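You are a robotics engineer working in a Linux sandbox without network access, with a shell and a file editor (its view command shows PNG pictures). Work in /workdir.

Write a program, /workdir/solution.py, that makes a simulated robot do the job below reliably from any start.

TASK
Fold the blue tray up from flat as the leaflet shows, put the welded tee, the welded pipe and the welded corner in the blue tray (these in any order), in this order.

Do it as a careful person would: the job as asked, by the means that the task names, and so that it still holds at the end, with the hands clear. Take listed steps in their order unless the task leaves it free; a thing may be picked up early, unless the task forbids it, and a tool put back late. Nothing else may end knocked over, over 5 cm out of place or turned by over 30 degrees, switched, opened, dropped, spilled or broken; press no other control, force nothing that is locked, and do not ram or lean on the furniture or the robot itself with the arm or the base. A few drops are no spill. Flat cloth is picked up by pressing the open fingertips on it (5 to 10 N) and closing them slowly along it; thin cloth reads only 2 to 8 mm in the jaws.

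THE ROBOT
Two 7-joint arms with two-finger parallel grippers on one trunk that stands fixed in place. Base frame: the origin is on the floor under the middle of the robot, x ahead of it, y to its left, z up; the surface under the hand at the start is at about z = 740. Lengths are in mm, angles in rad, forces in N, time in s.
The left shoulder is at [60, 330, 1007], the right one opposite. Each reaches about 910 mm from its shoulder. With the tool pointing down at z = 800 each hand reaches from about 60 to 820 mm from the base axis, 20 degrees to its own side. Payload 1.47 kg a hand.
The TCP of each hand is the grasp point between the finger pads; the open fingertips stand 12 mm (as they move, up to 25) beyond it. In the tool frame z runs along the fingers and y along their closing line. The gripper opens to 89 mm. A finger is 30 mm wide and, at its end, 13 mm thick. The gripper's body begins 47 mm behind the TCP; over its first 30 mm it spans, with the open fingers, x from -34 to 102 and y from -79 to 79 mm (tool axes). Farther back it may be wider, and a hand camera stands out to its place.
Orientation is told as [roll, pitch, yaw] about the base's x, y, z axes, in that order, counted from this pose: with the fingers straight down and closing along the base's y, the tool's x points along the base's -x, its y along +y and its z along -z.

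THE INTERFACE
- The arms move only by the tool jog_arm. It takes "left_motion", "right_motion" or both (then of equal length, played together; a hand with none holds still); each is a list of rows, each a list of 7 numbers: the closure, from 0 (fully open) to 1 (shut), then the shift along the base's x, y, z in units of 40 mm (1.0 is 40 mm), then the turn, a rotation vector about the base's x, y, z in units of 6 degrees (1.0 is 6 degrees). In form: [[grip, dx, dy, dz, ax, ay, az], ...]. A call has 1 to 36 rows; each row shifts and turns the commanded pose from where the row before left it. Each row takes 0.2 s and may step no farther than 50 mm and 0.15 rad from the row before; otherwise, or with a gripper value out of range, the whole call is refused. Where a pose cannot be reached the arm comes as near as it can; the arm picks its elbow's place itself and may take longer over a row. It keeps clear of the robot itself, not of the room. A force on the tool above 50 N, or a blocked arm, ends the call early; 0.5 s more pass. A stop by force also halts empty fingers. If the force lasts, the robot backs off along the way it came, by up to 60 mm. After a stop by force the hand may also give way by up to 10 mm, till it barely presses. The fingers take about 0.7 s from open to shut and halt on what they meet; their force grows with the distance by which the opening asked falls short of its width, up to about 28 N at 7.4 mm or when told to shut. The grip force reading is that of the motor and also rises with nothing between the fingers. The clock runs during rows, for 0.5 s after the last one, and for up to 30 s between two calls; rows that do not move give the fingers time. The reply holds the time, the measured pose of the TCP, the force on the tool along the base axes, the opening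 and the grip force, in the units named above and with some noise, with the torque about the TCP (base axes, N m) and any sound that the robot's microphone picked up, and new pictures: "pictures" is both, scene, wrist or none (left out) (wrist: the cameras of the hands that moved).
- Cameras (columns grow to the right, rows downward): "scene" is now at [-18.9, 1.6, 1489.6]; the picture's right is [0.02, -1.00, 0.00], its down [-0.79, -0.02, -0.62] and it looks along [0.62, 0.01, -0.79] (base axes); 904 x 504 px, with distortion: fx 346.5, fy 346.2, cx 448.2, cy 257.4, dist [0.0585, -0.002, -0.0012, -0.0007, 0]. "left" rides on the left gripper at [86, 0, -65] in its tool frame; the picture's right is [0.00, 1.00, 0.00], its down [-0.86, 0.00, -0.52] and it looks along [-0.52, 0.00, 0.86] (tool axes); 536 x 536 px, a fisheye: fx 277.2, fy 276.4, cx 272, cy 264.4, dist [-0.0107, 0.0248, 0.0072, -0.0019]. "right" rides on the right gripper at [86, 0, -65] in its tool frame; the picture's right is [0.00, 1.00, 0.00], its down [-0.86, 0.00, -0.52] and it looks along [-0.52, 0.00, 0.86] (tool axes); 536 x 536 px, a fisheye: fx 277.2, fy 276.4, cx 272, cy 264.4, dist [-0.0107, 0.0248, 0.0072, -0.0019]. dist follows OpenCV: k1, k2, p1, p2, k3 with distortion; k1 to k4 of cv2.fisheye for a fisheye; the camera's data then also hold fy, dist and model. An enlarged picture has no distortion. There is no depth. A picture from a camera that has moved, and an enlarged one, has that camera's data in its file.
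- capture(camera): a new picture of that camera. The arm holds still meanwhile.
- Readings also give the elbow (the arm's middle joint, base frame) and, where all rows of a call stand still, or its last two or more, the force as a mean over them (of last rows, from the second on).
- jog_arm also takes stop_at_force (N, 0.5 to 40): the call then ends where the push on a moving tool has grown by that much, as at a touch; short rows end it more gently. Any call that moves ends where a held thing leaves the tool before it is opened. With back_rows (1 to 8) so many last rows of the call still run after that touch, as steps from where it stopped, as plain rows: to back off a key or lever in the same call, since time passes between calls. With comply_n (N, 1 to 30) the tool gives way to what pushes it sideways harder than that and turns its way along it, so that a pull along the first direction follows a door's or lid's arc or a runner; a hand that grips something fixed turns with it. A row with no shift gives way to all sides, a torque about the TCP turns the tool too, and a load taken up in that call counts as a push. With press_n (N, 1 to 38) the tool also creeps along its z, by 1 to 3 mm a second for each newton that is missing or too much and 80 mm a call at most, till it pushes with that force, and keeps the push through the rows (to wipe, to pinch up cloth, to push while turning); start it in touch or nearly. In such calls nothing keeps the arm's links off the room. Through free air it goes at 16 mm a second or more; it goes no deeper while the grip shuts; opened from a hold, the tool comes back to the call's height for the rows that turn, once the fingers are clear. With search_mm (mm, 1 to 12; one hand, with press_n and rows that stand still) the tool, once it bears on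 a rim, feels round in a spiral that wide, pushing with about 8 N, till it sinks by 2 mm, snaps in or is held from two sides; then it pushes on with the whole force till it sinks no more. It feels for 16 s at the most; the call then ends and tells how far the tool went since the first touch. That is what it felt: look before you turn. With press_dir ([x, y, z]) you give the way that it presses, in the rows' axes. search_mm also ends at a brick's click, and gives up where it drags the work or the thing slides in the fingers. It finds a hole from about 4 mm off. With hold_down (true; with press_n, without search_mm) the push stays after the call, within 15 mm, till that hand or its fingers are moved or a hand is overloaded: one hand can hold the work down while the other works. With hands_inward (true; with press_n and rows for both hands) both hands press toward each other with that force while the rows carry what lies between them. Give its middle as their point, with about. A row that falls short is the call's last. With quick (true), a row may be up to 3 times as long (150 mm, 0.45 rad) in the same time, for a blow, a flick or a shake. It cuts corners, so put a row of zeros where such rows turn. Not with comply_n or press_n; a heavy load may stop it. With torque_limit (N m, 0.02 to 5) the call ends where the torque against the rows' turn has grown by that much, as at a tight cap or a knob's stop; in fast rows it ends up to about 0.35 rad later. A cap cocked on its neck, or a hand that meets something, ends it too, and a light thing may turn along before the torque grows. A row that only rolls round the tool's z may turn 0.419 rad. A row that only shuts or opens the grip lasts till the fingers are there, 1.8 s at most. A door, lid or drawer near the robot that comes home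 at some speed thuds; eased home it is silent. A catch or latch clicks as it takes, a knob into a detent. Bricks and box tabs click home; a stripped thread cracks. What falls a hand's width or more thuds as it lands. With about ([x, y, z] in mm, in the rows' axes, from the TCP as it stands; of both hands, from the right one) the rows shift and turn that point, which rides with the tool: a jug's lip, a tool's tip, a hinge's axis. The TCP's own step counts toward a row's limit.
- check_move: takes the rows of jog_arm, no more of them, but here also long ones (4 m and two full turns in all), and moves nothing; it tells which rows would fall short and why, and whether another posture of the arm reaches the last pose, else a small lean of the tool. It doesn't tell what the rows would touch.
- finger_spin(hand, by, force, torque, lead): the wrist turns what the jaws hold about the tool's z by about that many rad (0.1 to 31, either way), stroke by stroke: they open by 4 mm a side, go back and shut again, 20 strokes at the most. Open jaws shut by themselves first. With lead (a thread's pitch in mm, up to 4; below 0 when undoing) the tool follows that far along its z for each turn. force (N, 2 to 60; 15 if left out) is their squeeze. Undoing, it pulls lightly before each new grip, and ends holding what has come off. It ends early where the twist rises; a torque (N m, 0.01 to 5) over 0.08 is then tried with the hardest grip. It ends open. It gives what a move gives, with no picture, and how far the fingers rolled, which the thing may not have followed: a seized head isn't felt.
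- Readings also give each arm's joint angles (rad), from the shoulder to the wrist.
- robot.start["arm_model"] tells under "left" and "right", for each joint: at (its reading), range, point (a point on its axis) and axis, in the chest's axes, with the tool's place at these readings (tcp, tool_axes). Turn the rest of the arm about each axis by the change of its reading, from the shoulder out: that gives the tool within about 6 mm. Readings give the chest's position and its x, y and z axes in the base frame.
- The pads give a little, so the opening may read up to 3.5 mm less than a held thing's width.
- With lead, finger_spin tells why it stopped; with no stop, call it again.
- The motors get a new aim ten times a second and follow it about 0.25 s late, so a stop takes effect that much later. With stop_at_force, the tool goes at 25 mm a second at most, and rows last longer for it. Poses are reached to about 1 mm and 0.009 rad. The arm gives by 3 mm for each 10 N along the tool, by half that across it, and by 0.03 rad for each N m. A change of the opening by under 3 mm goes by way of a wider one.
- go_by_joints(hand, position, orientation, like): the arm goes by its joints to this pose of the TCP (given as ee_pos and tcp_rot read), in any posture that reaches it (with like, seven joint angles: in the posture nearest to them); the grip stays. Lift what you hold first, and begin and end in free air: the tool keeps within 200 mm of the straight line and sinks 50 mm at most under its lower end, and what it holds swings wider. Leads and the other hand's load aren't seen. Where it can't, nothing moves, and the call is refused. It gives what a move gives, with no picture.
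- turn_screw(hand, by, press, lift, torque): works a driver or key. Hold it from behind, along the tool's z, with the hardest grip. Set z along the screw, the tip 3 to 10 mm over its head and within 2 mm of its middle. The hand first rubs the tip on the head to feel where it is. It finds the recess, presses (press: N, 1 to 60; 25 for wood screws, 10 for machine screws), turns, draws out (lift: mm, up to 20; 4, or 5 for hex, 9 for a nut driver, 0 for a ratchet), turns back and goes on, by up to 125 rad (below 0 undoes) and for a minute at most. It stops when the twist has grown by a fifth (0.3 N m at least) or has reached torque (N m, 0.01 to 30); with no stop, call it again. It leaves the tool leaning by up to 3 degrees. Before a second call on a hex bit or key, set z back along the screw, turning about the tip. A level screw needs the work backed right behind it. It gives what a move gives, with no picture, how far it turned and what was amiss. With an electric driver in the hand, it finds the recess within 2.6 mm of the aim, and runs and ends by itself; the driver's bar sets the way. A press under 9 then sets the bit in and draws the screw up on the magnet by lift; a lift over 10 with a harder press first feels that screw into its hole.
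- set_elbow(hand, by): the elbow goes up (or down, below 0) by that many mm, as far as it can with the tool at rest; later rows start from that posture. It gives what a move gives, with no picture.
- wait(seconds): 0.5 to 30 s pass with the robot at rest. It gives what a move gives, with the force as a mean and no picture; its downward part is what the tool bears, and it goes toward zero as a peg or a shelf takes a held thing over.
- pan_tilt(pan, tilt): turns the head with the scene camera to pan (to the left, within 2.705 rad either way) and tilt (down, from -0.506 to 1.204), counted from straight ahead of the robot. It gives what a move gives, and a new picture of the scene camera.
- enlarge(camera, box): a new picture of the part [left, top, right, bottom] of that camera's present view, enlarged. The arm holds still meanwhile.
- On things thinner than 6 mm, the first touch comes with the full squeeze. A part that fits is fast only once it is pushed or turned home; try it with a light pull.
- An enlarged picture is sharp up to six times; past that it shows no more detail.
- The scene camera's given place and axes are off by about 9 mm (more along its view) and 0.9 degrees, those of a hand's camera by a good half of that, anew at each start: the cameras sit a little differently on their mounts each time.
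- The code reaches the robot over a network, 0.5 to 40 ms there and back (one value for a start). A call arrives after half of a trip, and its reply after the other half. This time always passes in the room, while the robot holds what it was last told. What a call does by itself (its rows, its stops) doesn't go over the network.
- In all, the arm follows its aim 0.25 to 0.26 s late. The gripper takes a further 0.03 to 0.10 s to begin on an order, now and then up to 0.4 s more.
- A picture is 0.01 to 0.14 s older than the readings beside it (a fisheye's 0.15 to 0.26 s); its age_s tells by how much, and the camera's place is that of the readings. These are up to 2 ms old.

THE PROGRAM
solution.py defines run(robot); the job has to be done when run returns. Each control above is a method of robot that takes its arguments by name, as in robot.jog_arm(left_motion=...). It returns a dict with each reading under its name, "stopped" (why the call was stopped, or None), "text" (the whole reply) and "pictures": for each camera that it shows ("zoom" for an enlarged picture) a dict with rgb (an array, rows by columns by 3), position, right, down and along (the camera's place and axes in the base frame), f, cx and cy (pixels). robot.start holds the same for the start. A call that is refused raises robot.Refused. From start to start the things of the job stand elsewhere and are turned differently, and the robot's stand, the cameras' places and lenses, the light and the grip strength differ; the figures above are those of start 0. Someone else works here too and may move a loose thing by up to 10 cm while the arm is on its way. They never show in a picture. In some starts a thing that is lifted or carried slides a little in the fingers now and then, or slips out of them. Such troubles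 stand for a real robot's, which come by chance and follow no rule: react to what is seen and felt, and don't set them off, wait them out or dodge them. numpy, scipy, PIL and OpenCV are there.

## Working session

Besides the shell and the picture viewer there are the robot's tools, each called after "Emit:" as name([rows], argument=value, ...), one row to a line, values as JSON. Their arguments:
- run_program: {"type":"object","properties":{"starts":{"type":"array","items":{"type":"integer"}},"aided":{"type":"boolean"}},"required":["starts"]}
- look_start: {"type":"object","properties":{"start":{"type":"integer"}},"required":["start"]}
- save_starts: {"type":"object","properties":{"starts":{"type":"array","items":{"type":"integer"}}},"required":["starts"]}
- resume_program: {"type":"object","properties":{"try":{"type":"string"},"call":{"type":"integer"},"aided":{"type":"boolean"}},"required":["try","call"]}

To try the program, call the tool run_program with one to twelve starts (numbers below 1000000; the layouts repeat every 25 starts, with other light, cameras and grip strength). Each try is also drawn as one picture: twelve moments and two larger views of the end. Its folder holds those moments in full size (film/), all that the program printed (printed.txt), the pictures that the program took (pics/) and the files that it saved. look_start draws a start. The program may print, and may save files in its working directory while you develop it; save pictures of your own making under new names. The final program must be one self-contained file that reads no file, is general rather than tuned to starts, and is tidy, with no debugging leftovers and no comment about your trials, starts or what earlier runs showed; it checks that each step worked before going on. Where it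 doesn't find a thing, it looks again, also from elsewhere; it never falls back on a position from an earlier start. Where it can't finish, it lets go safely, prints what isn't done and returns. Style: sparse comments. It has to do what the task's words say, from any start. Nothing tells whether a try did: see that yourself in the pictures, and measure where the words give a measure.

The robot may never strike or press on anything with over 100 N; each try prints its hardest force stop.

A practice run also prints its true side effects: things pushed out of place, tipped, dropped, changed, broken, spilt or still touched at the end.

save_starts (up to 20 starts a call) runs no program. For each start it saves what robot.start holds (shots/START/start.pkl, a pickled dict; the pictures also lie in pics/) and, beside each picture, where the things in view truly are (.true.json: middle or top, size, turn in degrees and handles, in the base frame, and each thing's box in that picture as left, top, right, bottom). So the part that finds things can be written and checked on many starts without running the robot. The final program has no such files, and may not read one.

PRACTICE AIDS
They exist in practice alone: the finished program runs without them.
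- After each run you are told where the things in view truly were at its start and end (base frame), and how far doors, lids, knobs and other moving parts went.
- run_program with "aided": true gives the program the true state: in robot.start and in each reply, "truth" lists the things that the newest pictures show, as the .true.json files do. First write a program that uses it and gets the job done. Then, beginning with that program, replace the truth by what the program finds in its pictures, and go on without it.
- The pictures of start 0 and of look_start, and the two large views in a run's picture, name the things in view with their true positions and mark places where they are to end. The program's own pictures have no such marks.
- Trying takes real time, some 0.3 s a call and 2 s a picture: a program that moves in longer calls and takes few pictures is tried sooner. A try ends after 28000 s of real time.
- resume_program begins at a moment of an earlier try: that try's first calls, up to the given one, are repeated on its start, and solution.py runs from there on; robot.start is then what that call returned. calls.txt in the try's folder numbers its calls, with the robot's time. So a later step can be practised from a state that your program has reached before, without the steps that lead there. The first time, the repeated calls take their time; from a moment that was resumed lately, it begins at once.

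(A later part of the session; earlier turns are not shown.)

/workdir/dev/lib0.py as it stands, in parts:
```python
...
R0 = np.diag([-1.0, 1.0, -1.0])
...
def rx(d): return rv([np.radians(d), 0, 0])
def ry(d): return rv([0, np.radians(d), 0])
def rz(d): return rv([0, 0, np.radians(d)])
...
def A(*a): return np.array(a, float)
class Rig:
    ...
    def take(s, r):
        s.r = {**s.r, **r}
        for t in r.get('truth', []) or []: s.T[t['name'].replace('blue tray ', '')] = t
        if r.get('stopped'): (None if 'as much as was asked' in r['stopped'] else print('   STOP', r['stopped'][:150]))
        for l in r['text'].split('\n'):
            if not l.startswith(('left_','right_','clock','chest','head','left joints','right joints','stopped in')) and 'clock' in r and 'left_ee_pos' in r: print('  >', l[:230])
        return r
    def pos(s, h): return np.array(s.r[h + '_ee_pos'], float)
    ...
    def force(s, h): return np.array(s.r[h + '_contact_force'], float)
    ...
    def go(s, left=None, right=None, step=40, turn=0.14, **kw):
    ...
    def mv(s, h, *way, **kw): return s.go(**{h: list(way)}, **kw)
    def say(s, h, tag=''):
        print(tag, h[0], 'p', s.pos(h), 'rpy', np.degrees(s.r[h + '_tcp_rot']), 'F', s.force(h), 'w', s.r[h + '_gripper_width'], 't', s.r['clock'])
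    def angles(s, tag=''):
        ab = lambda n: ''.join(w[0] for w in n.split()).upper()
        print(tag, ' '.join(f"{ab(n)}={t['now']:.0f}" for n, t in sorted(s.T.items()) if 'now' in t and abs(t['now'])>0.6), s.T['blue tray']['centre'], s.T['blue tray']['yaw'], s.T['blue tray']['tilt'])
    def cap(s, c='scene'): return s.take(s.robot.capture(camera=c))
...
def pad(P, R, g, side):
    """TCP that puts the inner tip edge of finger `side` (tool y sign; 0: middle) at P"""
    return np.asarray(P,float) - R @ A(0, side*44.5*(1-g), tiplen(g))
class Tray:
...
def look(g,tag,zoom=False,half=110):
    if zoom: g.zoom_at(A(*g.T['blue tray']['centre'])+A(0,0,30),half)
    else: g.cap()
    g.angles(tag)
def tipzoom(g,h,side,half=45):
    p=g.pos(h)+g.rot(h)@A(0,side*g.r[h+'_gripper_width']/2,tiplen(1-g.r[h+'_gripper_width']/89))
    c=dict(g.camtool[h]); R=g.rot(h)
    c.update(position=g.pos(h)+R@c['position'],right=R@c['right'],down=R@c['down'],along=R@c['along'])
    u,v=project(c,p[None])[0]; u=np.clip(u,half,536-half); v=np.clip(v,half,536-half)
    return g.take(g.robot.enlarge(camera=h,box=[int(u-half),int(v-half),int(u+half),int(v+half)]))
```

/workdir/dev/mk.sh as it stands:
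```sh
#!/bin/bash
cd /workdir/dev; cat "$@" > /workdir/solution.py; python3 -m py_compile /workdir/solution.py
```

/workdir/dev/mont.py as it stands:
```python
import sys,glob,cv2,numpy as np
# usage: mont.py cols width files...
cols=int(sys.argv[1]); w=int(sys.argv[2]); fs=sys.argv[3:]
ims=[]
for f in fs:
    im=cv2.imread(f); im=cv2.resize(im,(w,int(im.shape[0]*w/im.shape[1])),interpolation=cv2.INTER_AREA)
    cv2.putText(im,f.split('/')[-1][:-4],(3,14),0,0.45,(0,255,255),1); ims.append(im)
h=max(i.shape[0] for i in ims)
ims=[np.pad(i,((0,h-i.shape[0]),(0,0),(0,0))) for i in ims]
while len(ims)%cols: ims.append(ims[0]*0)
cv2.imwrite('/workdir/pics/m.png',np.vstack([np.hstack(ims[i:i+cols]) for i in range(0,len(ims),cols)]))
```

```bash
cd /workdir/dev && cat > e5.py <<'E'
def run(robot):
    g = Rig(robot); g.cap('left'); t=Tray(g)
    g.go(left=[(A(420,350,1000),)])
    h='right'; Y=0
    def pose(phi,w,xa,z):
        R=t.R@ry(phi)@rz(-90)@R0; side=np.sign(R[:,1]@t.R[:,0]); c=1-w/89
        return (pad(t(xa,Y,z),R,c,side),R,c)
    xa=-54
    sideB=-np.sign(pose(0,89,0,0)[1][:,1]@t.R[:,0])
    g.mv(h,pose(-1.5,78,xa,40),pose(-1.5,78,xa,8))
    g.mv(h,pose(-1.5,78,xa,-2),step=2,stop_at_force=3); z0=3+(g.pos(h)-pose(-1.5,78,xa,3)[0])[2]; print('z0',z0)
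    def step(phi,w,x,dz,zoom=0):
        g.mv(h,pose(phi,w,x,z0-dz),(None,),(None,),(None,),step=20,turn=0.1)
        tipzoom(g,h,0,130)
        g.angles(f"{phi} {w} {g.force(h)} {g.r[h+'_torque']} w {g.r[h+'_gripper_width']} {g.r[h+'_grasp_force']} {np.degrees(g.r[h+'_tcp_rot'])[0]:.1f}")
    step(-1.5,78,xa,11)
    step(-1.5,66,xa-7,11)
    step(4,66,xa-7,11)
    step(12,66,xa-7,11)
    step(25,62,xa-7,11)
    step(25,55,xa-7,11)
    step(25,40,xa-7,11)
    step(25,78,xa-7,11)
    step(25,20,xa-7,11)
    step(25,78,xa-7,11)
    step(35,12,xa-7,11)
    step(25,78,xa-7,11)
    g.take(robot.wait(seconds=10)); look(g,'10s')
    g.take(robot.wait(seconds=30)); look(g,'40s')
E
./mk.sh lib0.py e5.py
```

```text
(no output)
```

Emit:
run_program(starts=[7], aided=true)

```text
start 7: the program ran to its end; ended at 66 s after 32 calls; force stops 0; side effects: tray is still touched; picture: runs/012_start7/film.png
truly, at the start (base frame, mm): blue tray middle [565.0, 71.0, 741.0], turned -92.0 degrees; welded tee middle [566.0, 444.0, 758.0], turned -146.0 degrees; blue tray inside top [569.0, 71.0, 743.0], turned -92.0 degrees; welded pipe middle [515.0, -297.0, 760.0], turned 98.0 degrees; welded corner middle [431.0, -246.0, 758.0], turned -140.0 degrees; blue tray right front ear middle [463.0, -60.0, 741.0], turned to 0.0 degrees (shut 90.0, open 0.0); blue tray right inner wall middle [556.0, -138.0, 741.0], turned to 0.0 degrees (shut 90.0, open 0.0); blue tray right wall top middle [558.0, -103.0, 741.0], turned to 0.0 degrees (shut 90.0, open 0.0); blue tray left front ear middle [474.0, 210.0, 741.0], turned to 0.0 degrees (shut 90.0, open 0.0); blue tray right outer wall middle [559.0, -69.0, 741.0], turned to 0.0 degrees (shut 90.0, open 0.0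); blue tray front wall middle [467.0, 75.0, 741.0], turned to 0.0 degrees (shut 90.0, open 0.0); blue tray left outer wall middle [570.0, 211.0, 741.0], turned to 0.0 degrees (shut 90.0, open 0.0); blue tray left wall top middle [572.0, 246.0, 741.0], turned to 0.0 degrees (shut 90.0, open 0.0); blue tray left inner wall middle [573.0, 280.0, 741.0], turned to 0.0 degrees (shut 90.0, open 0.0); blue tray right back ear middle [656.0, -67.0, 741.0], turned to 0.0 degrees (shut 90.0, open 0.0); blue tray left back ear middle [667.0, 202.0, 741.0], turned to 0.0 degrees (shut 90.0, open 0.0)
truly, at the end (base frame, mm): blue tray middle [558.0, 73.0, 741.0], turned -92.0 degrees; welded tee middle [566.0, 444.0, 758.0], turned -146.0 degrees; blue tray inside top [562.0, 73.0, 743.0], turned -92.0 degrees; welded pipe middle [515.0, -297.0, 760.0], turned 98.0 degrees; welded corner middle [431.0, -246.0, 758.0], turned -140.0 degrees; blue tray front wall middle [460.0, 76.0, 742.0], turned to 0.1 degrees (shut 90.0, open 0.0); blue tray right front ear middle [456.0, -59.0, 742.0], turned to 0.3 degrees (shut 90.0, open 0.0); blue tray left front ear middle [466.0, 211.0, 742.0], turned to 0.2 degrees (shut 90.0, open 0.0); blue tray right outer wall middle [553.0, -67.0, 742.0], turned to 0.0 degrees (shut 90.0, open 0.0); blue tray left outer wall middle [563.0, 213.0, 742.0], turned to 0.0 degrees (shut 90.0, open 0.0); blue tray back wall middle [656.0, 69.0, 742.0], turned to 0.0 degrees (shut 90.0, open 0.0); blue tray right wall top middle [552.0, -102.0, 742.0], turned to -0.0 degrees (shut 90.0, open 0.0); blue tray left wall top middle [564.0, 248.0, 742.0], turned to -0.0 degrees (shut 90.0, open 0.0); blue tray right back ear middle [650.0, -65.0, 742.0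], turned to 0.3 degrees (shut 90.0, open 0.0); blue tray right inner wall middle [551.0, -136.0, 742.0], turned to -0.0 degrees (shut 90.0, open 0.0); blue tray left back ear middle [659.0, 204.0, 742.0], turned to 0.3 degrees (shut 90.0, open 0.0)
truly, parts that move: blue tray right front ear turns from 90 (shut) to 0 (open) degrees: 0 at the start, 0 to 0.3 on the way, 0.3 at the end; blue tray right inner wall turns from 90 (shut) to 0 (open) degrees: 0 at the start, -0.1 to 0 on the way, -0 at the end; blue tray right wall top turns from 90 (shut) to 0 (open) degrees: 0 at the start, -0.1 to 0 on the way, -0 at the end; blue tray left front ear turns from 90 (shut) to 0 (open) degrees: 0 at the start, 0 to 0.2 on the way, 0.2 at the end; blue tray right outer wall turns from 90 (shut) to 0 (open) degrees: 0 at the start, 0 to 0.6 on the way, 0 at the end; blue tray front wall turns from 90 (shut) to 0 (open) degrees: 0 at the start, 0 to 13.3 on the way, 0.1 at the end; blue tray left outer wall turns from 90 (shut) to 0 (open) degrees: 0 at the start, 0 to 0.6 on the way, 0 at the end; blue tray left wall top turns from 90 (shut) to 0 (open) degrees: 0 at the start, -0.1 to 0 on the way, -0 at the end
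z0 3.27029179552801
-1.5 78 [-2.4 -3.7 16.7] [-0.16, 0.4, -0.01] w 80.8 7.6 1.3  [565.0, 72.0, 741.0] -92.0 0
-1.5 66 [-5.1 -3.9 19.4] [-0.28, -0.02, -0.02] w 68.6 13.5 1.9  [569.0, 73.0, 741.0] -93.0 0
4 66 [-3.2 -1.1 15.3] [-0.13, -0.57, -0.31] w 68.6 10.4 -2.6 FW=5 [570.0, 73.0, 741.0] -93.0 0
12 66 [-3.8 -4.4 15.5] [-0.08, -0.7, -0.06] w 68.3 11.7 -10.3 FW=13 [570.0, 73.0, 741.0] -93.0 0
   STOP stopped in row 3 (right hand): the held thing left the tool; the commanded pose is now the measured one
25 62 [ 0.2 -0.2  2.6] [0.03, -0.03, -0.01] w 62.8 0.1 -15.4  [569.0, 70.0, 741.0] -93.0 0
25 55 [1.  0.2 3.8] [-0.01, -0.08, 0.0] w 56.9 0.5 -25.0  [557.0, 69.0, 741.0] -92.0 0
25 40 [-0.2 -0.7  3. ] [-0.01, 0.0, 0.02] w 41.1 0.2 -25.0  [555.0, 70.0, 741.0] -92.0 0
25 78 [-1.1  0.2  2.1] [-0.02, -0.02, 0.03] w 79.0 0.2 -25.0  [552.0, 71.0, 742.0] -92.0 0
25 20 [-1.4  0.5  4.8] [-0.06, 0.1, -0.04] w 21.1 0.1 -25.4  [553.0, 70.0, 741.0] -92.0 0
25 78 [2.2 0.8 2.7] [0.0, -0.09, 0.0] w 80.1 0.6 -24.8  [555.0, 70.0, 741.0] -92.0 0
35 12 [-1.2  2.7  7.8] [0.02, 0.1, -0.04] w 15.9 7.2 -35.1  [555.0, 73.0, 741.0] -92.0 0
25 78 [0.2 0.  2.7] [0.04, -0.08, 0.02] w 79.2 0.1 -25.1  [558.0, 73.0, 741.0] -92.0 0
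10s  [558.0, 73.0, 741.0] -92.0 0
40s  [558.0, 73.0, 741.0] -92.0 0
```

```bash
cd /workdir; python3 dev/mont.py 4 300 $(ls -d runs/* | tail -1)/pics/*zoom.png
```

```text
(no output)
```

View /workdir/pics/m.png

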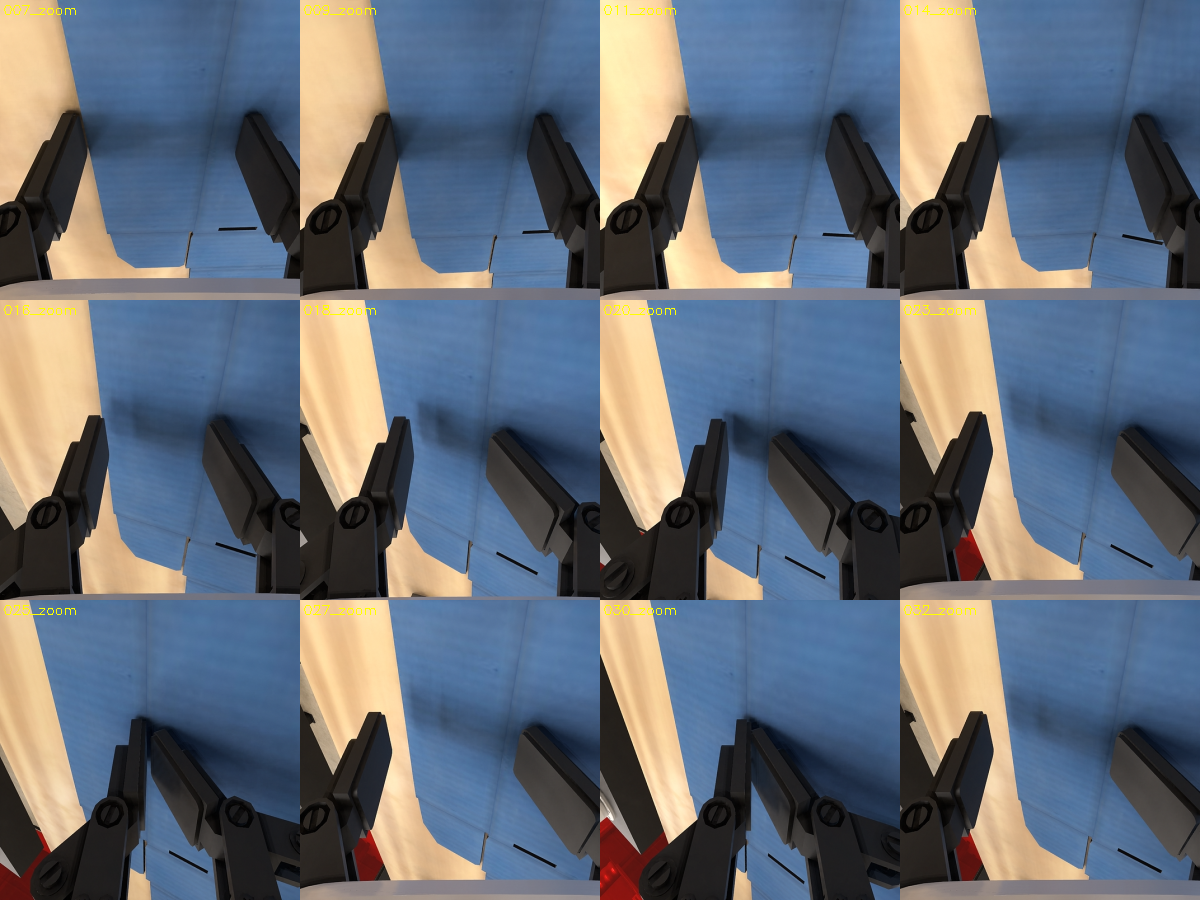

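```bash
cd /workdir/dev && cat > e6.py <<'E'
def run(robot):
    g = Rig(robot); g.cap('left'); t=Tray(g)
    RL=t.R@ry(20)@rx(-35)@R0
    Y=-10
    RR=t.R@ry(-2.5)@rz(-90)@R0
    side=-np.sign((RR[:,1]@t.R[:,0]))
    g.go(left=[(pad(t(28,Y,40),RL,1,0),RL,1)],right=[(pad(t(-140,Y,40),RR,0,side),RR,0)])
    g.go(left=[(pad(t(28,Y,18),RL,1,0),)],right=[(pad(t(-137,Y,8),RR,0,side),)])
    g.mv('right',(pad(t(-137,Y,-3),RR,0,side),),step=2,stop_at_force=3)
    z0=(g.pos('right')-pad(t(-137,Y,0),RR,0,side))[2]; print('z0',z0)
    g.mv('left',(pad(t(28,Y,-3),RL,1,0),),step=3,stop_at_force=3)
    g.mv('left',*[(None,)]*6,press_n=25,press_dir=[0,0,-1],hold_down=True); g.say('left')
    g.cap(); t=Tray(g)
    P=lambda x,z: pad(t(x,Y,z+z0),RR,0,side)
    def step(x,z,zoom=0):
        g.mv('right',(P(x,z),),(None,),(None,),(None,),step=5)
        if zoom: tipzoom(g,'right',0,130)
        g.angles(f"{x:.0f} {z:.0f} {(t.R.T@(g.pos('right')-P(0,0)))[::2]} {g.force('right')[::2]} {g.force('left')[::2]}")
    for x in (-130,-127,-125): step(x,0)
    r=58.5
    for th in (4,8,15,25,35,45,55,65): step(-66.5-r*np.cos(np.radians(th)),r*np.sin(np.radians(th)),1)
    step(-125,50,1)
    g.take(robot.wait(seconds=10)); look(g,'10s')
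    g.take(robot.wait(seconds=30)); look(g,'40s')
E
./mk.sh lib0.py e6.py
```

```text
(no output)
```

Emit:
run_program(starts=[7], aided=true)

```text
start 7: the program ran to its end; ended at 69 s after 32 calls; force stops 0; side effects: tray is still touched; picture: runs/013_start7/film.png
truly, at the start (base frame, mm): blue tray middle [565.0, 71.0, 741.0], turned -92.0 degrees; welded tee middle [566.0, 444.0, 758.0], turned -146.0 degrees; blue tray inside top [569.0, 71.0, 743.0], turned -92.0 degrees; welded pipe middle [515.0, -297.0, 760.0], turned 98.0 degrees; welded corner middle [431.0, -246.0, 758.0], turned -140.0 degrees; blue tray right front ear middle [463.0, -60.0, 741.0], turned to 0.0 degrees (shut 90.0, open 0.0); blue tray right inner wall middle [556.0, -138.0, 741.0], turned to 0.0 degrees (shut 90.0, open 0.0); blue tray right wall top middle [558.0, -103.0, 741.0], turned to 0.0 degrees (shut 90.0, open 0.0); blue tray left front ear middle [474.0, 210.0, 741.0], turned to 0.0 degrees (shut 90.0, open 0.0); blue tray right outer wall middle [559.0, -69.0, 741.0], turned to 0.0 degrees (shut 90.0, open 0.0); blue tray front wall middle [467.0, 75.0, 741.0], turned to 0.0 degrees (shut 90.0, open 0.0); blue tray left outer wall middle [570.0, 211.0, 741.0], turned to 0.0 degrees (shut 90.0, open 0.0); blue tray left wall top middle [572.0, 246.0, 741.0], turned to 0.0 degrees (shut 90.0, open 0.0); blue tray left inner wall middle [573.0, 280.0, 741.0], turned to 0.0 degrees (shut 90.0, open 0.0); blue tray right back ear middle [656.0, -67.0, 741.0], turned to 0.0 degrees (shut 90.0, open 0.0); blue tray left back ear middle [667.0, 202.0, 741.0], turned to 0.0 degrees (shut 90.0, open 0.0)
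truly, at the end (base frame, mm): blue tray middle [568.0, 71.0, 741.0], turned -92.0 degrees; welded tee middle [566.0, 444.0, 758.0], turned -146.0 degrees; blue tray inside top [572.0, 71.0, 743.0], turned -92.0 degrees; welded pipe middle [515.0, -297.0, 760.0], turned 98.0 degrees; welded corner middle [431.0, -246.0, 758.0], turned -140.0 degrees; blue tray front wall middle [470.0, 75.0, 741.0], turned to -0.0 degrees (shut 90.0, open 0.0); blue tray back wall middle [666.0, 67.0, 741.0], turned to 0.0 degrees (shut 90.0, open 0.0); blue tray right front ear middle [465.0, -60.0, 742.0], turned to 0.0 degrees (shut 90.0, open 0.0); blue tray left outer wall middle [574.0, 211.0, 741.0], turned to 0.0 degrees (shut 90.0, open 0.0); blue tray left back ear middle [670.0, 201.0, 742.0], turned to 0.1 degrees (shut 90.0, open 0.0); blue tray right outer wall middle [562.0, -69.0, 741.0], turned to 0.0 degrees (shut 90.0, open 0.0); blue tray right back ear middle [659.0, -68.0, 741.0], turned to 0.0 degrees (shut 90.0, open 0.0); blue tray left front ear middle [477.0, 210.0, 742.0], turned to 0.0 degrees (shut 90.0, open 0.0); blue tray left wall top middle [575.0, 245.0, 742.0], turned to -0.0 degrees (shut 90.0, open 0.0); blue tray right wall top middle [560.0, -104.0, 742.0], turned to -0.0 degrees (shut 90.0, open 0.0); blue tray left inner wall middle [577.0, 280.0, 742.0], turned to -0.0 degrees (shut 90.0, open 0.0)
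truly, parts that move: blue tray right front ear turns from 90 (shut) to 0 (open) degrees: 0 at the start, 0 to 0 on the way, 0 at the end; blue tray right inner wall turns from 90 (shut) to 0 (open) degrees: 0 at the start, 0 to 0 on the way, 0 at the end; blue tray right wall top turns from 90 (shut) to 0 (open) degrees: 0 at the start, 0 to 0 on the way, -0 at the end; blue tray left front ear turns from 90 (shut) to 0 (open) degrees: 0 at the start, 0 to 0 on the way, 0 at the end; blue tray right outer wall turns from 90 (shut) to 0 (open) degrees: 0 at the start, 0 to 0 on the way, 0 at the end; blue tray front wall turns from 90 (shut) to 0 (open) degrees: 0 at the start, 0 to 0 on the way, -0 at the end; blue tray left outer wall turns from 90 (shut) to 0 (open) degrees: 0 at the start, 0 to 0 on the way, 0 at the end; blue tray left wall top turns from 90 (shut) to 0 (open) degrees: 0 at the start, 0 to 0 on the way, -0 at the end
z0 0.370739314627599
 l p [599.   73.1 768.1] rpy [-35.3  19.8  -2. ] F [-9.8  4.3 24.2] w 0.1 t 8.7
-130 0 [-130.2    0.1] [0.4 0.2] [-7.5 24.6]  [566.0, 71.0, 741.0] -92.0 0
-127 0 [-127.8    2. ] [-1.  3.] [-9.1 23.7]  [567.0, 71.0, 741.0] -92.0 0
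-125 0 [-126.4    2.1] [-1.7  3. ] [-8.7 24.3]  [567.0, 71.0, 741.0] -92.0 0
-125 4 [-125.8    4.5] [0.4 0.1] [-8.8 24.6]  [567.0, 71.0, 741.0] -92.0 0
-124 8 [-125.6    8.7] [-0.2 -0.5] [-7.9 23.6]  [567.0, 71.0, 741.0] -92.0 0
-123 15 [-123.7   15.8] [-0.2  0.3] [-8.4 24.3]  [567.0, 71.0, 741.0] -92.0 0
-120 25 [-120.8   25.7] [-0.6  0.5] [-8.2 22.8]  [567.0, 71.0, 741.0] -92.0 0
-114 34 [-115.9   33.3] [ 1.1 -0.4] [-7.9 23.2]  [567.0, 71.0, 741.0] -92.0 0
-108 41 [-108.4   41.3] [ 1.  -0.4] [-8.3 23.3]  [567.0, 71.0, 741.0] -92.0 0
-100 48 [-100.3   48.2] [ 0.6 -0.1] [-7.3 23. ]  [567.0, 71.0, 741.0] -92.0 0
-91 53 [-92.2  54.1] [-0.4  0.1] [-7.3 23.2]  [567.0, 71.0, 741.0] -92.0 0
-125 50 [-126.2   51.4] [0.6 0.8] [-7.2 25. ]  [567.0, 71.0, 741.0] -92.0 0
10s  [567.0, 71.0, 741.0] -92.0 0
40s  [568.0, 71.0, 741.0] -92.0 0
```

```bash
cd /workdir/dev && cat > e7.py <<'E'
def run(robot):
    g = Rig(robot); g.cap('left'); t=Tray(g)
    RL=t.R@ry(20)@rx(-35)@R0
    Y=-10
    g.go(left=[(pad(t(28,Y,40),RL,1,0),RL,1),(pad(t(28,Y,18),RL,1,0),)])
    g.mv('left',(pad(t(28,Y,-3),RL,1,0),),step=3,stop_at_force=3)
    g.mv('left',*[(None,)]*6,press_n=25,press_dir=[0,0,-1],hold_down=True); g.say('left')
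    for name,tilt,yaw,c,lead in (('pad',-2.2,-90,0,-44.5),('back',0,-90,1,8),('back',-6,-90,1,8),('side',0,0,1,15),('side',-2,0,1,15),('corner',0,-30,1,17)):
        g.cap(); t=Tray(g)
        RR=t.R@ry(tilt)@rz(yaw)@R0
        Q=lambda x,z: pad(t(x,Y,z),RR,c,0)-t.R@ry(tilt)@A(lead,0,0)
        g.mv('right',(Q(-140,40),RR,c),(Q(-137,8),))
        g.mv('right',(Q(-137,-3),),step=2,stop_at_force=3)
        z0=(g.pos('right')-Q(-137,0))[2]; print(name,tilt,'z0',round(z0,1))
        P=lambda x,z: Q(x,z+z0)
        out=''
        for x,z in ((-131,-.7),(-129,-.7),(-127.5,-.7),(-126,-.7),(-124.5,-.7),(-124.5,3),(-124,10)):
            g.mv('right',(P(x,z),),(None,),(None,),step=5)
            out+=f" {(t.R.T@(g.pos('right')-P(0,0)))[::2]}{g.force('right')[::2]}"
        print(out.replace('  ',' ').replace('[ ','[')); look(g,'')
        g.mv('right',(P(-140,10),),(P(-140,40),))
E
./mk.sh lib0.py e7.py
```

```text
(no output)
```

Emit:
run_program(starts=[7], aided=true)

```text
start 7: the program ran to its end; ended at 83 s after 76 calls; force stops 0; side effects: tray is still touched; picture: runs/014_start7/film.png
truly, at the start (base frame, mm): blue tray middle [565.0, 71.0, 741.0], turned -92.0 degrees; welded tee middle [566.0, 444.0, 758.0], turned -146.0 degrees; blue tray inside top [569.0, 71.0, 743.0], turned -92.0 degrees; welded pipe middle [515.0, -297.0, 760.0], turned 98.0 degrees; welded corner middle [431.0, -246.0, 758.0], turned -140.0 degrees; blue tray right front ear middle [463.0, -60.0, 741.0], turned to 0.0 degrees (shut 90.0, open 0.0); blue tray right inner wall middle [556.0, -138.0, 741.0], turned to 0.0 degrees (shut 90.0, open 0.0); blue tray right wall top middle [558.0, -103.0, 741.0], turned to 0.0 degrees (shut 90.0, open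 0.0); blue tray left front ear middle [474.0, 210.0, 741.0], turned to 0.0 degrees (shut 90.0, open 0.0); blue tray right outer wall middle [559.0, -69.0, 741.0], turned to 0.0 degrees (shut 90.0, open 0.0); blue tray front wall middle [467.0, 75.0, 741.0], turned to 0.0 degrees (shut 90.0, open 0.0); blue tray left outer wall middle [570.0, 211.0, 741.0], turned to 0.0 degrees (shut 90.0, open 0.0); blue tray left wall top middle [572.0, 246.0, 741.0], turned to 0.0 degrees (shut 90.0, open 0.0); blue tray left inner wall middle [573.0, 280.0, 741.0], turned to 0.0 degrees (shut 90.0, open 0.0); blue tray right back ear middle [656.0, -67.0, 741.0], turned to 0.0 degrees (shut 90.0, open 0.0); blue tray left back ear middle [667.0, 202.0, 741.0], turned to 0.0 degrees (shut 90.0, open 0.0)
truly, at the end (base frame, mm): blue tray middle [569.0, 70.0, 741.0], turned -93.0 degrees; welded tee middle [566.0, 444.0, 758.0], turned -146.0 degrees; blue tray inside top [573.0, 69.0, 743.0], turned -93.0 degrees; welded pipe middle [515.0, -297.0, 760.0], turned 98.0 degrees; welded corner middle [431.0, -246.0, 758.0], turned -140.0 degrees; blue tray back wall middle [667.0, 65.0, 742.0], turned to 0.0 degrees (shut 90.0, open 0.0); blue tray front wall middle [470.0, 74.0, 741.0], turned to -0.0 degrees (shut 90.0, open 0.0); blue tray left outer wall middle [575.0, 209.0, 742.0], turned to 0.0 degrees (shut 90.0, open 0.0); blue tray left back ear middle [671.0, 200.0, 742.0], turned to 0.0 degrees (shut 90.0, open 0.0); blue tray right outer wall middle [562.0, -70.0, 741.0], turned to 0.0 degrees (shut 90.0, open 0.0); blue tray right front ear middle [466.0, -61.0, 742.0], turned to 0.1 degrees (shut 90.0, open 0.0); blue tray right back ear middle [659.0, -69.0,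 742.0], turned to 0.0 degrees (shut 90.0, open 0.0); blue tray left front ear middle [478.0, 208.0, 742.0], turned to 0.1 degrees (shut 90.0, open 0.0); blue tray left wall top middle [576.0, 244.0, 742.0], turned to -0.0 degrees (shut 90.0, open 0.0); blue tray right wall top middle [561.0, -105.0, 742.0], turned to -0.0 degrees (shut 90.0, open 0.0); blue tray left inner wall middle [578.0, 279.0, 742.0], turned to -0.0 degrees (shut 90.0, open 0.0)
truly, parts that move: blue tray right front ear turns from 90 (shut) to 0 (open) degrees: 0 at the start, 0 to 0.1 on the way, 0.1 at the end; blue tray right inner wall turns from 90 (shut) to 0 (open) degrees: 0 at the start, 0 to 0 on the way, 0 at the end; blue tray right wall top turns from 90 (shut) to 0 (open) degrees: 0 at the start, 0 to 0 on the way, -0 at the end; blue tray left front ear turns from 90 (shut) to 0 (open) degrees: 0 at the start, 0 to 0.1 on the way, 0.1 at the end; blue tray right outer wall turns from 90 (shut) to 0 (open) degrees: 0 at the start, 0 to 0 on the way, 0 at the end; blue tray front wall turns from 90 (shut) to 0 (open) degrees: 0 at the start, 0 to 5.4 on the way, -0 at the end; blue tray left outer wall turns from 90 (shut) to 0 (open) degrees: 0 at the start, 0 to 0 on the way, 0 at the end; blue tray left wall top turns from 90 (shut) to 0 (open) degrees: 0 at the start, 0 to 0 on the way, -0 at the end
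 l p [601.1  72.9 768.2] rpy [-35.3  19.6  -2.4] F [-7.8  5.8 25. ] w 0.1 t 5.7
pad -2.2 z0 0.0
 [-131.1  -0.1][-0.7 1.2] [-129.4  -0.1][-1.2 1.7] [-128.5  -0.5][-4.3 2.5] [-128.3  -0.6][-4.8 3.8] [-128.  -0.6][-6.3 4.5] [-127.8  1.3][-3.9 -1. ] [-124.6  10.1][-0.2 -0.2]
  [568.0, 70.0, 741.0] -92.0 0
back 0 z0 0.1
 [-131.   1.3][-3.9 5.4] [-129.1  1.9][-3.3 6.2] [-128.4  2.2][-3.8 5.6] [-126.6  2.2][-3.8 5.8] [-124.6  2.3][-2.8 5.3] [-123.9  2.6][-0.1 0.3] [-123.   9.7][0.6 0.8]
  [568.0, 70.0, 741.0] -92.0 0
back -6 z0 1.8
 [-132.5  -0.4][-0.9 2.3] [-130.1  0.4][0.6 1.8] [-129.4  0.9][-1.3 2.6] [-128.2  0.9][-3.6 5.4] [-126.3  0.7][-2.2 3.3] [-124.7  3.1][0.5 -0.1] [-124.2  10.1][0.1 -0.1]
  [568.0, 70.0, 741.0] -92.0 0
side 0 z0 -0.3
 [-130.5  0.2][0.4 2.4] [-129.9  0. ][-1.6 2.6] [-129.6  0.1][-3.3 3.5] [-129.5  0.1][-6.5 7.3] [-129.4  0.1][-7.5 7.1] [-129.   0.3][-7.  0.1] [-128.5  5.6][-5.8 -2. ]
 FW=5 [568.0, 70.0, 741.0] -93.0 0
side -2 z0 1.0
 [-131.6  -0.2][-1.1 2.2] [-129.4  -0.2][-1.6 3.5] [-128.8  -0.2][-0.9 2.9] [-128.8  -0.3][-4.8 3.8] [-128.7  -0.3][-5.7 4.7] [-128.7  -0.1][-3.9 -1. ] [-128.   6.3][-4.7 -1.4]
 FW=5 [568.0, 70.0, 741.0] -93.0 0
corner 0 z0 0.0
 [-131.2  -0.2][-0.9 1.7] [-130.2  -0.1][-1.5 2.2] [-127.9  2.1][-3.7 7.4] [-126.7  2. ][-3.9 6.1] [-125.6  2.1][-3.1 5.8] [-124.6  3. ][-0.2 1.5] [-124.6  8.8][-0.6 0.4]
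  [569.0, 70.0, 741.0] -93.0 0
```

```bash
cd /workdir/dev && cat > e8.py <<'E'
def run(robot):
    g = Rig(robot); g.cap('left'); t=Tray(g)
    RL=t.R@ry(20)@rx(-35)@R0
    Y=-10
    g.go(left=[(pad(t(28,Y,40),RL,1,0),RL,1),(pad(t(28,Y,18),RL,1,0),)])
    g.mv('left',(pad(t(28,Y,-3),RL,1,0),),step=3,stop_at_force=3)
    g.mv('left',*[(None,)]*6,press_n=25,press_dir=[0,0,-1],hold_down=True)
    g.cap(); t=Tray(g)
    RR=t.R@ry(-1)@R0
    Q=lambda x,z: pad(t(x,Y,z),RR,1,0)-t.R@ry(-1)@A(15,0,0)
    g.mv('right',(Q(-140,40),RR,1),(Q(-135,8),))
    g.mv('right',(Q(-135,-3),),step=2,stop_at_force=3)
    z0=(g.pos('right')-Q(-135,0))[2]-0.5
    P=lambda x,z: Q(x,z+z0)
    def step(x,z,zoom=0):
        g.mv('right',(P(x,z),),(None,),(None,),(None,),step=5)
        if zoom: tipzoom(g,'right',0,130)
        g.angles(f"{x:.0f} {z:.0f} {(t.R.T@(g.pos('right')-P(0,0)))[::2]} {g.force('right')[::2]} {g.force('left')[::2]}")
    step(-124.5,0)
    r=58
    for th in (8,15,25,35,45,55,65): step(-66.5-r*np.cos(np.radians(th)),r*np.sin(np.radians(th)),1)
    step(-135,50,1)
    g.take(robot.wait(seconds=10)); look(g,'10s')
    g.take(robot.wait(seconds=30)); look(g,'40s',1)
    step(-135,30)
    for x in (-90,-70,-55):
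        step(x,30,1); step(-125,30,1)
E
./mk.sh lib0.py e8.py
```

```text
(no output)
```

Emit:
run_program(starts=[7], aided=true)

```text
start 7: the program ran to its end; ended at 89 s after 42 calls; force stops 0; side effects: tray is still touched; picture: runs/015_start7/film.png
truly, at the start (base frame, mm): blue tray middle [565.0, 71.0, 741.0], turned -92.0 degrees; welded tee middle [566.0, 444.0, 758.0], turned -146.0 degrees; blue tray inside top [569.0, 71.0, 743.0], turned -92.0 degrees; welded pipe middle [515.0, -297.0, 760.0], turned 98.0 degrees; welded corner middle [431.0, -246.0, 758.0], turned -140.0 degrees; blue tray right front ear middle [463.0, -60.0, 741.0], turned to 0.0 degrees (shut 90.0, open 0.0); blue tray right inner wall middle [556.0, -138.0, 741.0], turned to 0.0 degrees (shut 90.0, open 0.0); blue tray right wall top middle [558.0, -103.0, 741.0], turned to 0.0 degrees (shut 90.0, open 0.0); blue tray left front ear middle [474.0, 210.0, 741.0], turned to 0.0 degrees (shut 90.0, open 0.0); blue tray right outer wall middle [559.0, -69.0, 741.0], turned to 0.0 degrees (shut 90.0, open 0.0); blue tray front wall middle [467.0, 75.0, 741.0], turned to 0.0 degrees (shut 90.0, open 0.0); blue tray left outer wall middle [570.0, 211.0, 741.0], turned to 0.0 degrees (shut 90.0, open 0.0); blue tray left wall top middle [572.0, 246.0, 741.0], turned to 0.0 degrees (shut 90.0, open 0.0); blue tray left inner wall middle [573.0, 280.0, 741.0], turned to 0.0 degrees (shut 90.0, open 0.0); blue tray right back ear middle [656.0, -67.0, 741.0], turned to 0.0 degrees (shut 90.0, open 0.0); blue tray left back ear middle [667.0, 202.0, 741.0], turned to 0.0 degrees (shut 90.0, open 0.0)
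truly, at the end (base frame, mm): blue tray middle [569.0, 70.0, 741.0], turned -92.0 degrees; welded tee middle [566.0, 444.0, 758.0], turned -146.0 degrees; blue tray inside top [573.0, 69.0, 743.0], turned -92.0 degrees; welded pipe middle [515.0, -297.0, 760.0], turned 98.0 degrees; welded corner middle [431.0, -246.0, 758.0], turned -140.0 degrees; blue tray back wall middle [667.0, 66.0, 742.0], turned to 0.1 degrees (shut 90.0, open 0.0); blue tray front wall middle [471.0, 74.0, 742.0], turned to 0.4 degrees (shut 90.0, open 0.0); blue tray right front ear middle [467.0, -61.0, 742.0], turned to 0.0 degrees (shut 90.0, open 0.0); blue tray left outer wall middle [574.0, 210.0, 742.0], turned to 0.1 degrees (shut 90.0, open 0.0); blue tray left back ear middle [671.0, 200.0, 742.0], turned to 0.0 degrees (shut 90.0, open 0.0); blue tray right outer wall middle [563.0, -70.0, 742.0], turned to 0.0 degrees (shut 90.0, open 0.0); blue tray right back ear middle [660.0, -69.0, 742.0], turned to 0.0 degrees (shut 90.0, open 0.0); blue tray left front ear middle [477.0, 208.0, 742.0], turned to 0.0 degrees (shut 90.0, open 0.0); blue tray left wall top middle [576.0, 244.0, 742.0], turned to -0.0 degrees (shut 90.0, open 0.0); blue tray right wall top middle [562.0, -105.0, 742.0], turned to -0.0 degrees (shut 90.0, open 0.0); blue tray left inner wall middle [577.0, 279.0, 742.0], turned to -0.0 degrees (shut 90.0, open 0.0)
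truly, parts that move: blue tray right front ear turns from 90 (shut) to 0 (open) degrees: 0 at the start, 0 to 0 on the way, 0 at the end; blue tray right inner wall turns from 90 (shut) to 0 (open) degrees: 0 at the start, 0 to 0 on the way, 0 at the end; blue tray right wall top turns from 90 (shut) to 0 (open) degrees: 0 at the start, 0 to 0 on the way, -0 at the end; blue tray left front ear turns from 90 (shut) to 0 (open) degrees: 0 at the start, 0 to 0 on the way, 0 at the end; blue tray right outer wall turns from 90 (shut) to 0 (open) degrees: 0 at the start, 0 to 0.1 on the way, 0 at the end; blue tray front wall turns from 90 (shut) to 0 (open) degrees: 0 at the start, 0 to 4.3 on the way, 0.4 at the end; blue tray left outer wall turns from 90 (shut) to 0 (open) degrees: 0 at the start, 0 to 0.2 on the way, 0.1 at the end; blue tray left wall top turns from 90 (shut) to 0 (open) degrees: 0 at the start, 0 to 0 on the way, -0 at the end
-124 0 [-127.7    0.3] [-4.5  3.3] [-5.5 23.9]  [567.0, 70.0, 741.0] -92.0 0
-124 8 [-127.4    5.4] [-2.9 -1.7] [-6.  25.1] FW=4 [568.0, 70.0, 741.0] -92.0 0
-123 15 [-122.9   14.7] [0.6 0.6] [-5.8 24.4]  [568.0, 70.0, 741.0] -92.0 0
-119 25 [-119.1   24.2] [0.7 0.7] [-6.3 26. ]  [568.0, 70.0, 741.0] -92.0 0
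-114 33 [-114.8   32.9] [-0.6  0.1] [-6.3 25.3]  [568.0, 70.0, 741.0] -92.0 0
-108 41 [-108.5   40.9] [ 0.1 -0.7] [-5.8 25.2]  [568.0, 70.0, 741.0] -92.0 0
-100 48 [-100.2   48. ] [-0.3 -0.6] [-5.4 24.6]  [568.0, 70.0, 741.0] -92.0 0
-91 53 [-91.2  52.8] [-0.4  1.1] [-4.2 24.7]  [568.0, 70.0, 741.0] -92.0 0
-135 50 [-134.2   50.7] [0.2 1. ] [-5.5 24. ]  [568.0, 70.0, 741.0] -92.0 0
10s  [568.0, 70.0, 741.0] -92.0 0
40s  [569.0, 70.0, 741.0] -92.0 0
-135 30 [-134.8   29.9] [-0.5 -0.9] [-3.1 23.3]  [569.0, 70.0, 741.0] -92.0 0
-90 30 [-91.   29.9] [ 0.9 -0.4] [-2.4 23.9]  [569.0, 70.0, 741.0] -92.0 0
-125 30 [-124.9   30.4] [-0.4 -0.2] [-3.2 23.8]  [569.0, 70.0, 741.0] -92.0 0
-70 30 [-70.2  30.3] [0.6 0.8] [-2.9 23.2]  [569.0, 70.0, 741.0] -92.0 0
-125 30 [-125.5   30.1] [-0.1 -1.2] [-2.  24.2]  [569.0, 70.0, 741.0] -92.0 0
-55 30 [-55.  30.] [ 0.1 -0.6] [-3.6 23.3]  [569.0, 70.0, 741.0] -92.0 0
-125 30 [-125.    29.5] [0.7 0.1] [-3.7 25.5]  [569.0, 70.0, 741.0] -92.0 0
```

```bash
cd /workdir/dev && cat > e8.py <<'E'
def run(robot):
    g = Rig(robot); g.cap('left'); t=Tray(g)
    RL=t.R@ry(20)@rx(-35)@R0
    Y=-10
    g.go(left=[(pad(t(28,Y,40),RL,1,0),RL,1),(pad(t(28,Y,18),RL,1,0),)])
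    g.mv('left',(pad(t(28,Y,-3),RL,1,0),),step=3,stop_at_force=3)
    p=g.cmd['left'][0]
    g.mv('left',*[(None,)]*3,*[(p+A(-1.5*i,0.7*i,0),) for i in range(1,8)],*[(None,)]*3,press_n=32,press_dir=[0,0,-1],hold_down=True); g.say('left')
    g.cap(); t=Tray(g)
    RR=t.R@ry(-1)@R0
    Q=lambda x,z: pad(t(x,Y,z),RR,1,0)-t.R@ry(-1)@A(15,0,0)
    g.mv('right',(Q(-140,40),RR,1),(Q(-135,8),))
    g.mv('right',(Q(-135,-3),),step=2,stop_at_force=3)
    z0=(g.pos('right')-Q(-135,0))[2]-0.5
    P=lambda x,z: Q(x,z+z0)
    def step(x,z,zoom=0):
        g.mv('right',(P(x,z),),(None,),(None,),(None,),step=5)
        if zoom: tipzoom(g,'right',0,130)
        g.angles(f"{x:.0f} {z:.0f} {(t.R.T@(g.pos('right')-P(0,0)))[::2]} {g.force('right')[::2]} {g.force('left')[::2]}")
    step(-118,0)
    r=51.5
    for th in (8,15,25,35,45,55,65): step(-66.5-r*np.cos(np.radians(th)),r*np.sin(np.radians(th)),1)
    step(-135,45,1)
    g.take(robot.wait(seconds=10)); look(g,'10s')
    g.take(robot.wait(seconds=30)); look(g,'40s',1)
    step(-135,30)
    for x in (-90,-70,-55):
        step(x,30,1); step(-125,30,1)
E
./mk.sh lib0.py e8.py
```

```text
(no output)
```

Emit:
run_program(starts=[7], aided=true)

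```text
start 7: the program ran to its end; ended at 91 s after 42 calls; force stops 1, the hardest at 50 N; side effects: tray is still touched; picture: runs/016_start7/film.png
truly, at the start (base frame, mm): blue tray middle [565.0, 71.0, 741.0], turned -92.0 degrees; welded tee middle [566.0, 444.0, 758.0], turned -146.0 degrees; blue tray inside top [569.0, 71.0, 743.0], turned -92.0 degrees; welded pipe middle [515.0, -297.0, 760.0], turned 98.0 degrees; welded corner middle [431.0, -246.0, 758.0], turned -140.0 degrees; blue tray right front ear middle [463.0, -60.0, 741.0], turned to 0.0 degrees (shut 90.0, open 0.0); blue tray right inner wall middle [556.0, -138.0, 741.0], turned to 0.0 degrees (shut 90.0, open 0.0); blue tray right wall top middle [558.0, -103.0, 741.0], turned to 0.0 degrees (shut 90.0, open 0.0); blue tray left front ear middle [474.0, 210.0, 741.0], turned to 0.0 degrees (shut 90.0, open 0.0); blue tray right outer wall middle [559.0, -69.0, 741.0], turned to 0.0 degrees (shut 90.0, open 0.0); blue tray front wall middle [467.0, 75.0, 741.0], turned to 0.0 degrees (shut 90.0, open 0.0); blue tray left outer wall middle [570.0, 211.0, 741.0], turned to 0.0 degrees (shut 90.0, open 0.0); blue tray left wall top middle [572.0, 246.0, 741.0], turned to 0.0 degrees (shut 90.0, open 0.0); blue tray left inner wall middle [573.0, 280.0, 741.0], turned to 0.0 degrees (shut 90.0, open 0.0); blue tray right back ear middle [656.0, -67.0, 741.0], turned to 0.0 degrees (shut 90.0, open 0.0); blue tray left back ear middle [667.0, 202.0, 741.0], turned to 0.0 degrees (shut 90.0, open 0.0)
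truly, at the end (base frame, mm): blue tray middle [571.0, 70.0, 741.0], turned -93.0 degrees; welded tee middle [566.0, 444.0, 758.0], turned -146.0 degrees; blue tray inside top [575.0, 70.0, 743.0], turned -93.0 degrees; welded pipe middle [515.0, -297.0, 760.0], turned 98.0 degrees; welded corner middle [431.0, -246.0, 758.0], turned -140.0 degrees; blue tray front wall middle [473.0, 74.0, 746.0], turned to 8.4 degrees (shut 90.0, open 0.0); blue tray back wall middle [669.0, 66.0, 742.0], turned to 0.4 degrees (shut 90.0, open 0.0); blue tray left outer wall middle [577.0, 210.0, 741.0], turned to 0.0 degrees (shut 90.0, open 0.0); blue tray right front ear middle [468.0, -60.0, 746.0], turned to 0.1 degrees (shut 90.0, open 0.0); blue tray left back ear middle [674.0, 200.0, 742.0], turned to 0.0 degrees (shut 90.0, open 0.0); blue tray right outer wall middle [565.0, -70.0, 742.0], turned to 0.2 degrees (shut 90.0, open 0.0); blue tray right back ear middle [661.0, -69.0, 742.0], turned to 0.4 degrees (shut 90.0, open 0.0); blue tray left front ear middle [481.0, 209.0, 746.0], turned to 0.0 degrees (shut 90.0, open 0.0); blue tray left wall top middle [579.0, 245.0, 742.0], turned to 0.0 degrees (shut 90.0, open 0.0); blue tray right wall top middle [563.0, -105.0, 742.0], turned to -0.0 degrees (shut 90.0, open 0.0); blue tray left inner wall middle [580.0, 279.0, 742.0], turned to 0.0 degrees (shut 90.0, open 0.0)
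truly, parts that move: blue tray right front ear turns from 90 (shut) to 0 (open) degrees: 0 at the start, 0 to 0.1 on the way, 0.1 at the end; blue tray right inner wall turns from 90 (shut) to 0 (open) degrees: 0 at the start, 0 to 0 on the way, 0 at the end; blue tray right wall top turns from 90 (shut) to 0 (open) degrees: 0 at the start, 0 to 0 on the way, -0 at the end; blue tray left front ear turns from 90 (shut) to 0 (open) degrees: 0 at the start, 0 to 0 on the way, 0 at the end; blue tray right outer wall turns from 90 (shut) to 0 (open) degrees: 0 at the start, 0 to 0.2 on the way, 0.2 at the end; blue tray front wall turns from 90 (shut) to 0 (open) degrees: 0 at the start, 0 to 23.6 on the way, 8.4 at the end; blue tray left outer wall turns from 90 (shut) to 0 (open) degrees: 0 at the start, 0 to 0 on the way, 0 at the end; blue tray left wall top turns from 90 (shut) to 0 (open) degrees: 0 at the start, 0 to 0 on the way, 0 at the end
 l p [599.9  73.4 767.7] rpy [-36.3  17.6  -2.2] F [ 5.5 -4.2 31.4] w 0.1 t 7.4
-118 0 [-128.5    0.1] [-18.2   9.6] [ 5.9 30.5]  [566.0, 71.0, 741.0] -92.0 0
-117 7 [-128.3    1.7] [-16.4  -0.4] [ 5.8 31.5] FW=1 [566.0, 71.0, 741.0] -92.0 0
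-116 13 [-127.7    7.1] [-16.5  -0.4] [ 5.  30.2] FW=6 [567.0, 71.0, 741.0] -92.0 0
-113 22 [-125.7   15.9] [-16.4   0.1] [ 6.9 30.6] FW=14 [567.0, 71.0, 741.0] -93.0 0
-109 30 [-122.6   25.4] [-18.8   2.9] [ 6.6 30.2] FW=24 [567.0, 71.0, 741.0] -93.0 0
   STOP stopped in row 4 (left hand): the force on the tool passed its limit at 50 N (the readings are from after the stop); the commanded pose is now the mea
  > stops so far: 1, the hardest at 50 N
-103 36 [-115.6   32.6] [ 1.  -0.1] [-0.7  4.1] FW=8 [571.0, 70.0, 741.0] -93.0 0
  > stops so far: 1, the hardest at 50 N
-96 42 [-98.5  42.6] [-0.5 -0.5] [-1.5  5.3] FW=8 [571.0, 70.0, 741.0] -93.0 0
  > stops so far: 1, the hardest at 50 N
-88 47 [-90.1  47.3] [0.6 0.3] [-1.3  4.7] FW=8 [571.0, 70.0, 741.0] -93.0 0
  > stops so far: 1, the hardest at 50 N
-135 45 [-136.2   44.7] [ 0.  -0.5] [-1.8  5. ] FW=8 [571.0, 70.0, 741.0] -93.0 0
  > stops so far: 1, the hardest at 50 N
10s FW=8 [571.0, 70.0, 741.0] -93.0 0
  > stops so far: 1, the hardest at 50 N
40s FW=8 [571.0, 70.0, 741.0] -93.0 0
  > stops so far: 1, the hardest at 50 N
-135 30 [-137.5   28.8] [ 0.3 -0.1] [-0.3  3.3] FW=8 [571.0, 70.0, 741.0] -93.0 0
  > stops so far: 1, the hardest at 50 N
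-90 30 [-92.3  29.5] [-0.9 -0.2] [-0.6  4.7] FW=8 [571.0, 70.0, 741.0] -93.0 0
  > stops so far: 1, the hardest at 50 N
-125 30 [-126.5   30.3] [-0.3 -0.8] [0.  5.4] FW=8 [571.0, 70.0, 741.0] -93.0 0
  > stops so far: 1, the hardest at 50 N
-70 30 [-72.6  29.8] [-1.1 -0.4] [0.6 5.6] FW=8 [571.0, 70.0, 741.0] -93.0 0
  > stops so far: 1, the hardest at 50 N
-125 30 [-127.3   30.5] [-0.6  0.3] [-1.3  4.2] FW=8 [571.0, 70.0, 741.0] -93.0 0
  > stops so far: 1, the hardest at 50 N
-55 30 [-57.3  29. ] [-0.2 -0.9] [-0.7  4.8] FW=8 [571.0, 70.0, 741.0] -93.0 0
  > stops so far: 1, the hardest at 50 N
-125 30 [-126.8   28.8] [ 0.2 -1. ] [0.  3.9] FW=8 [571.0, 70.0, 741.0] -93.0 0
```

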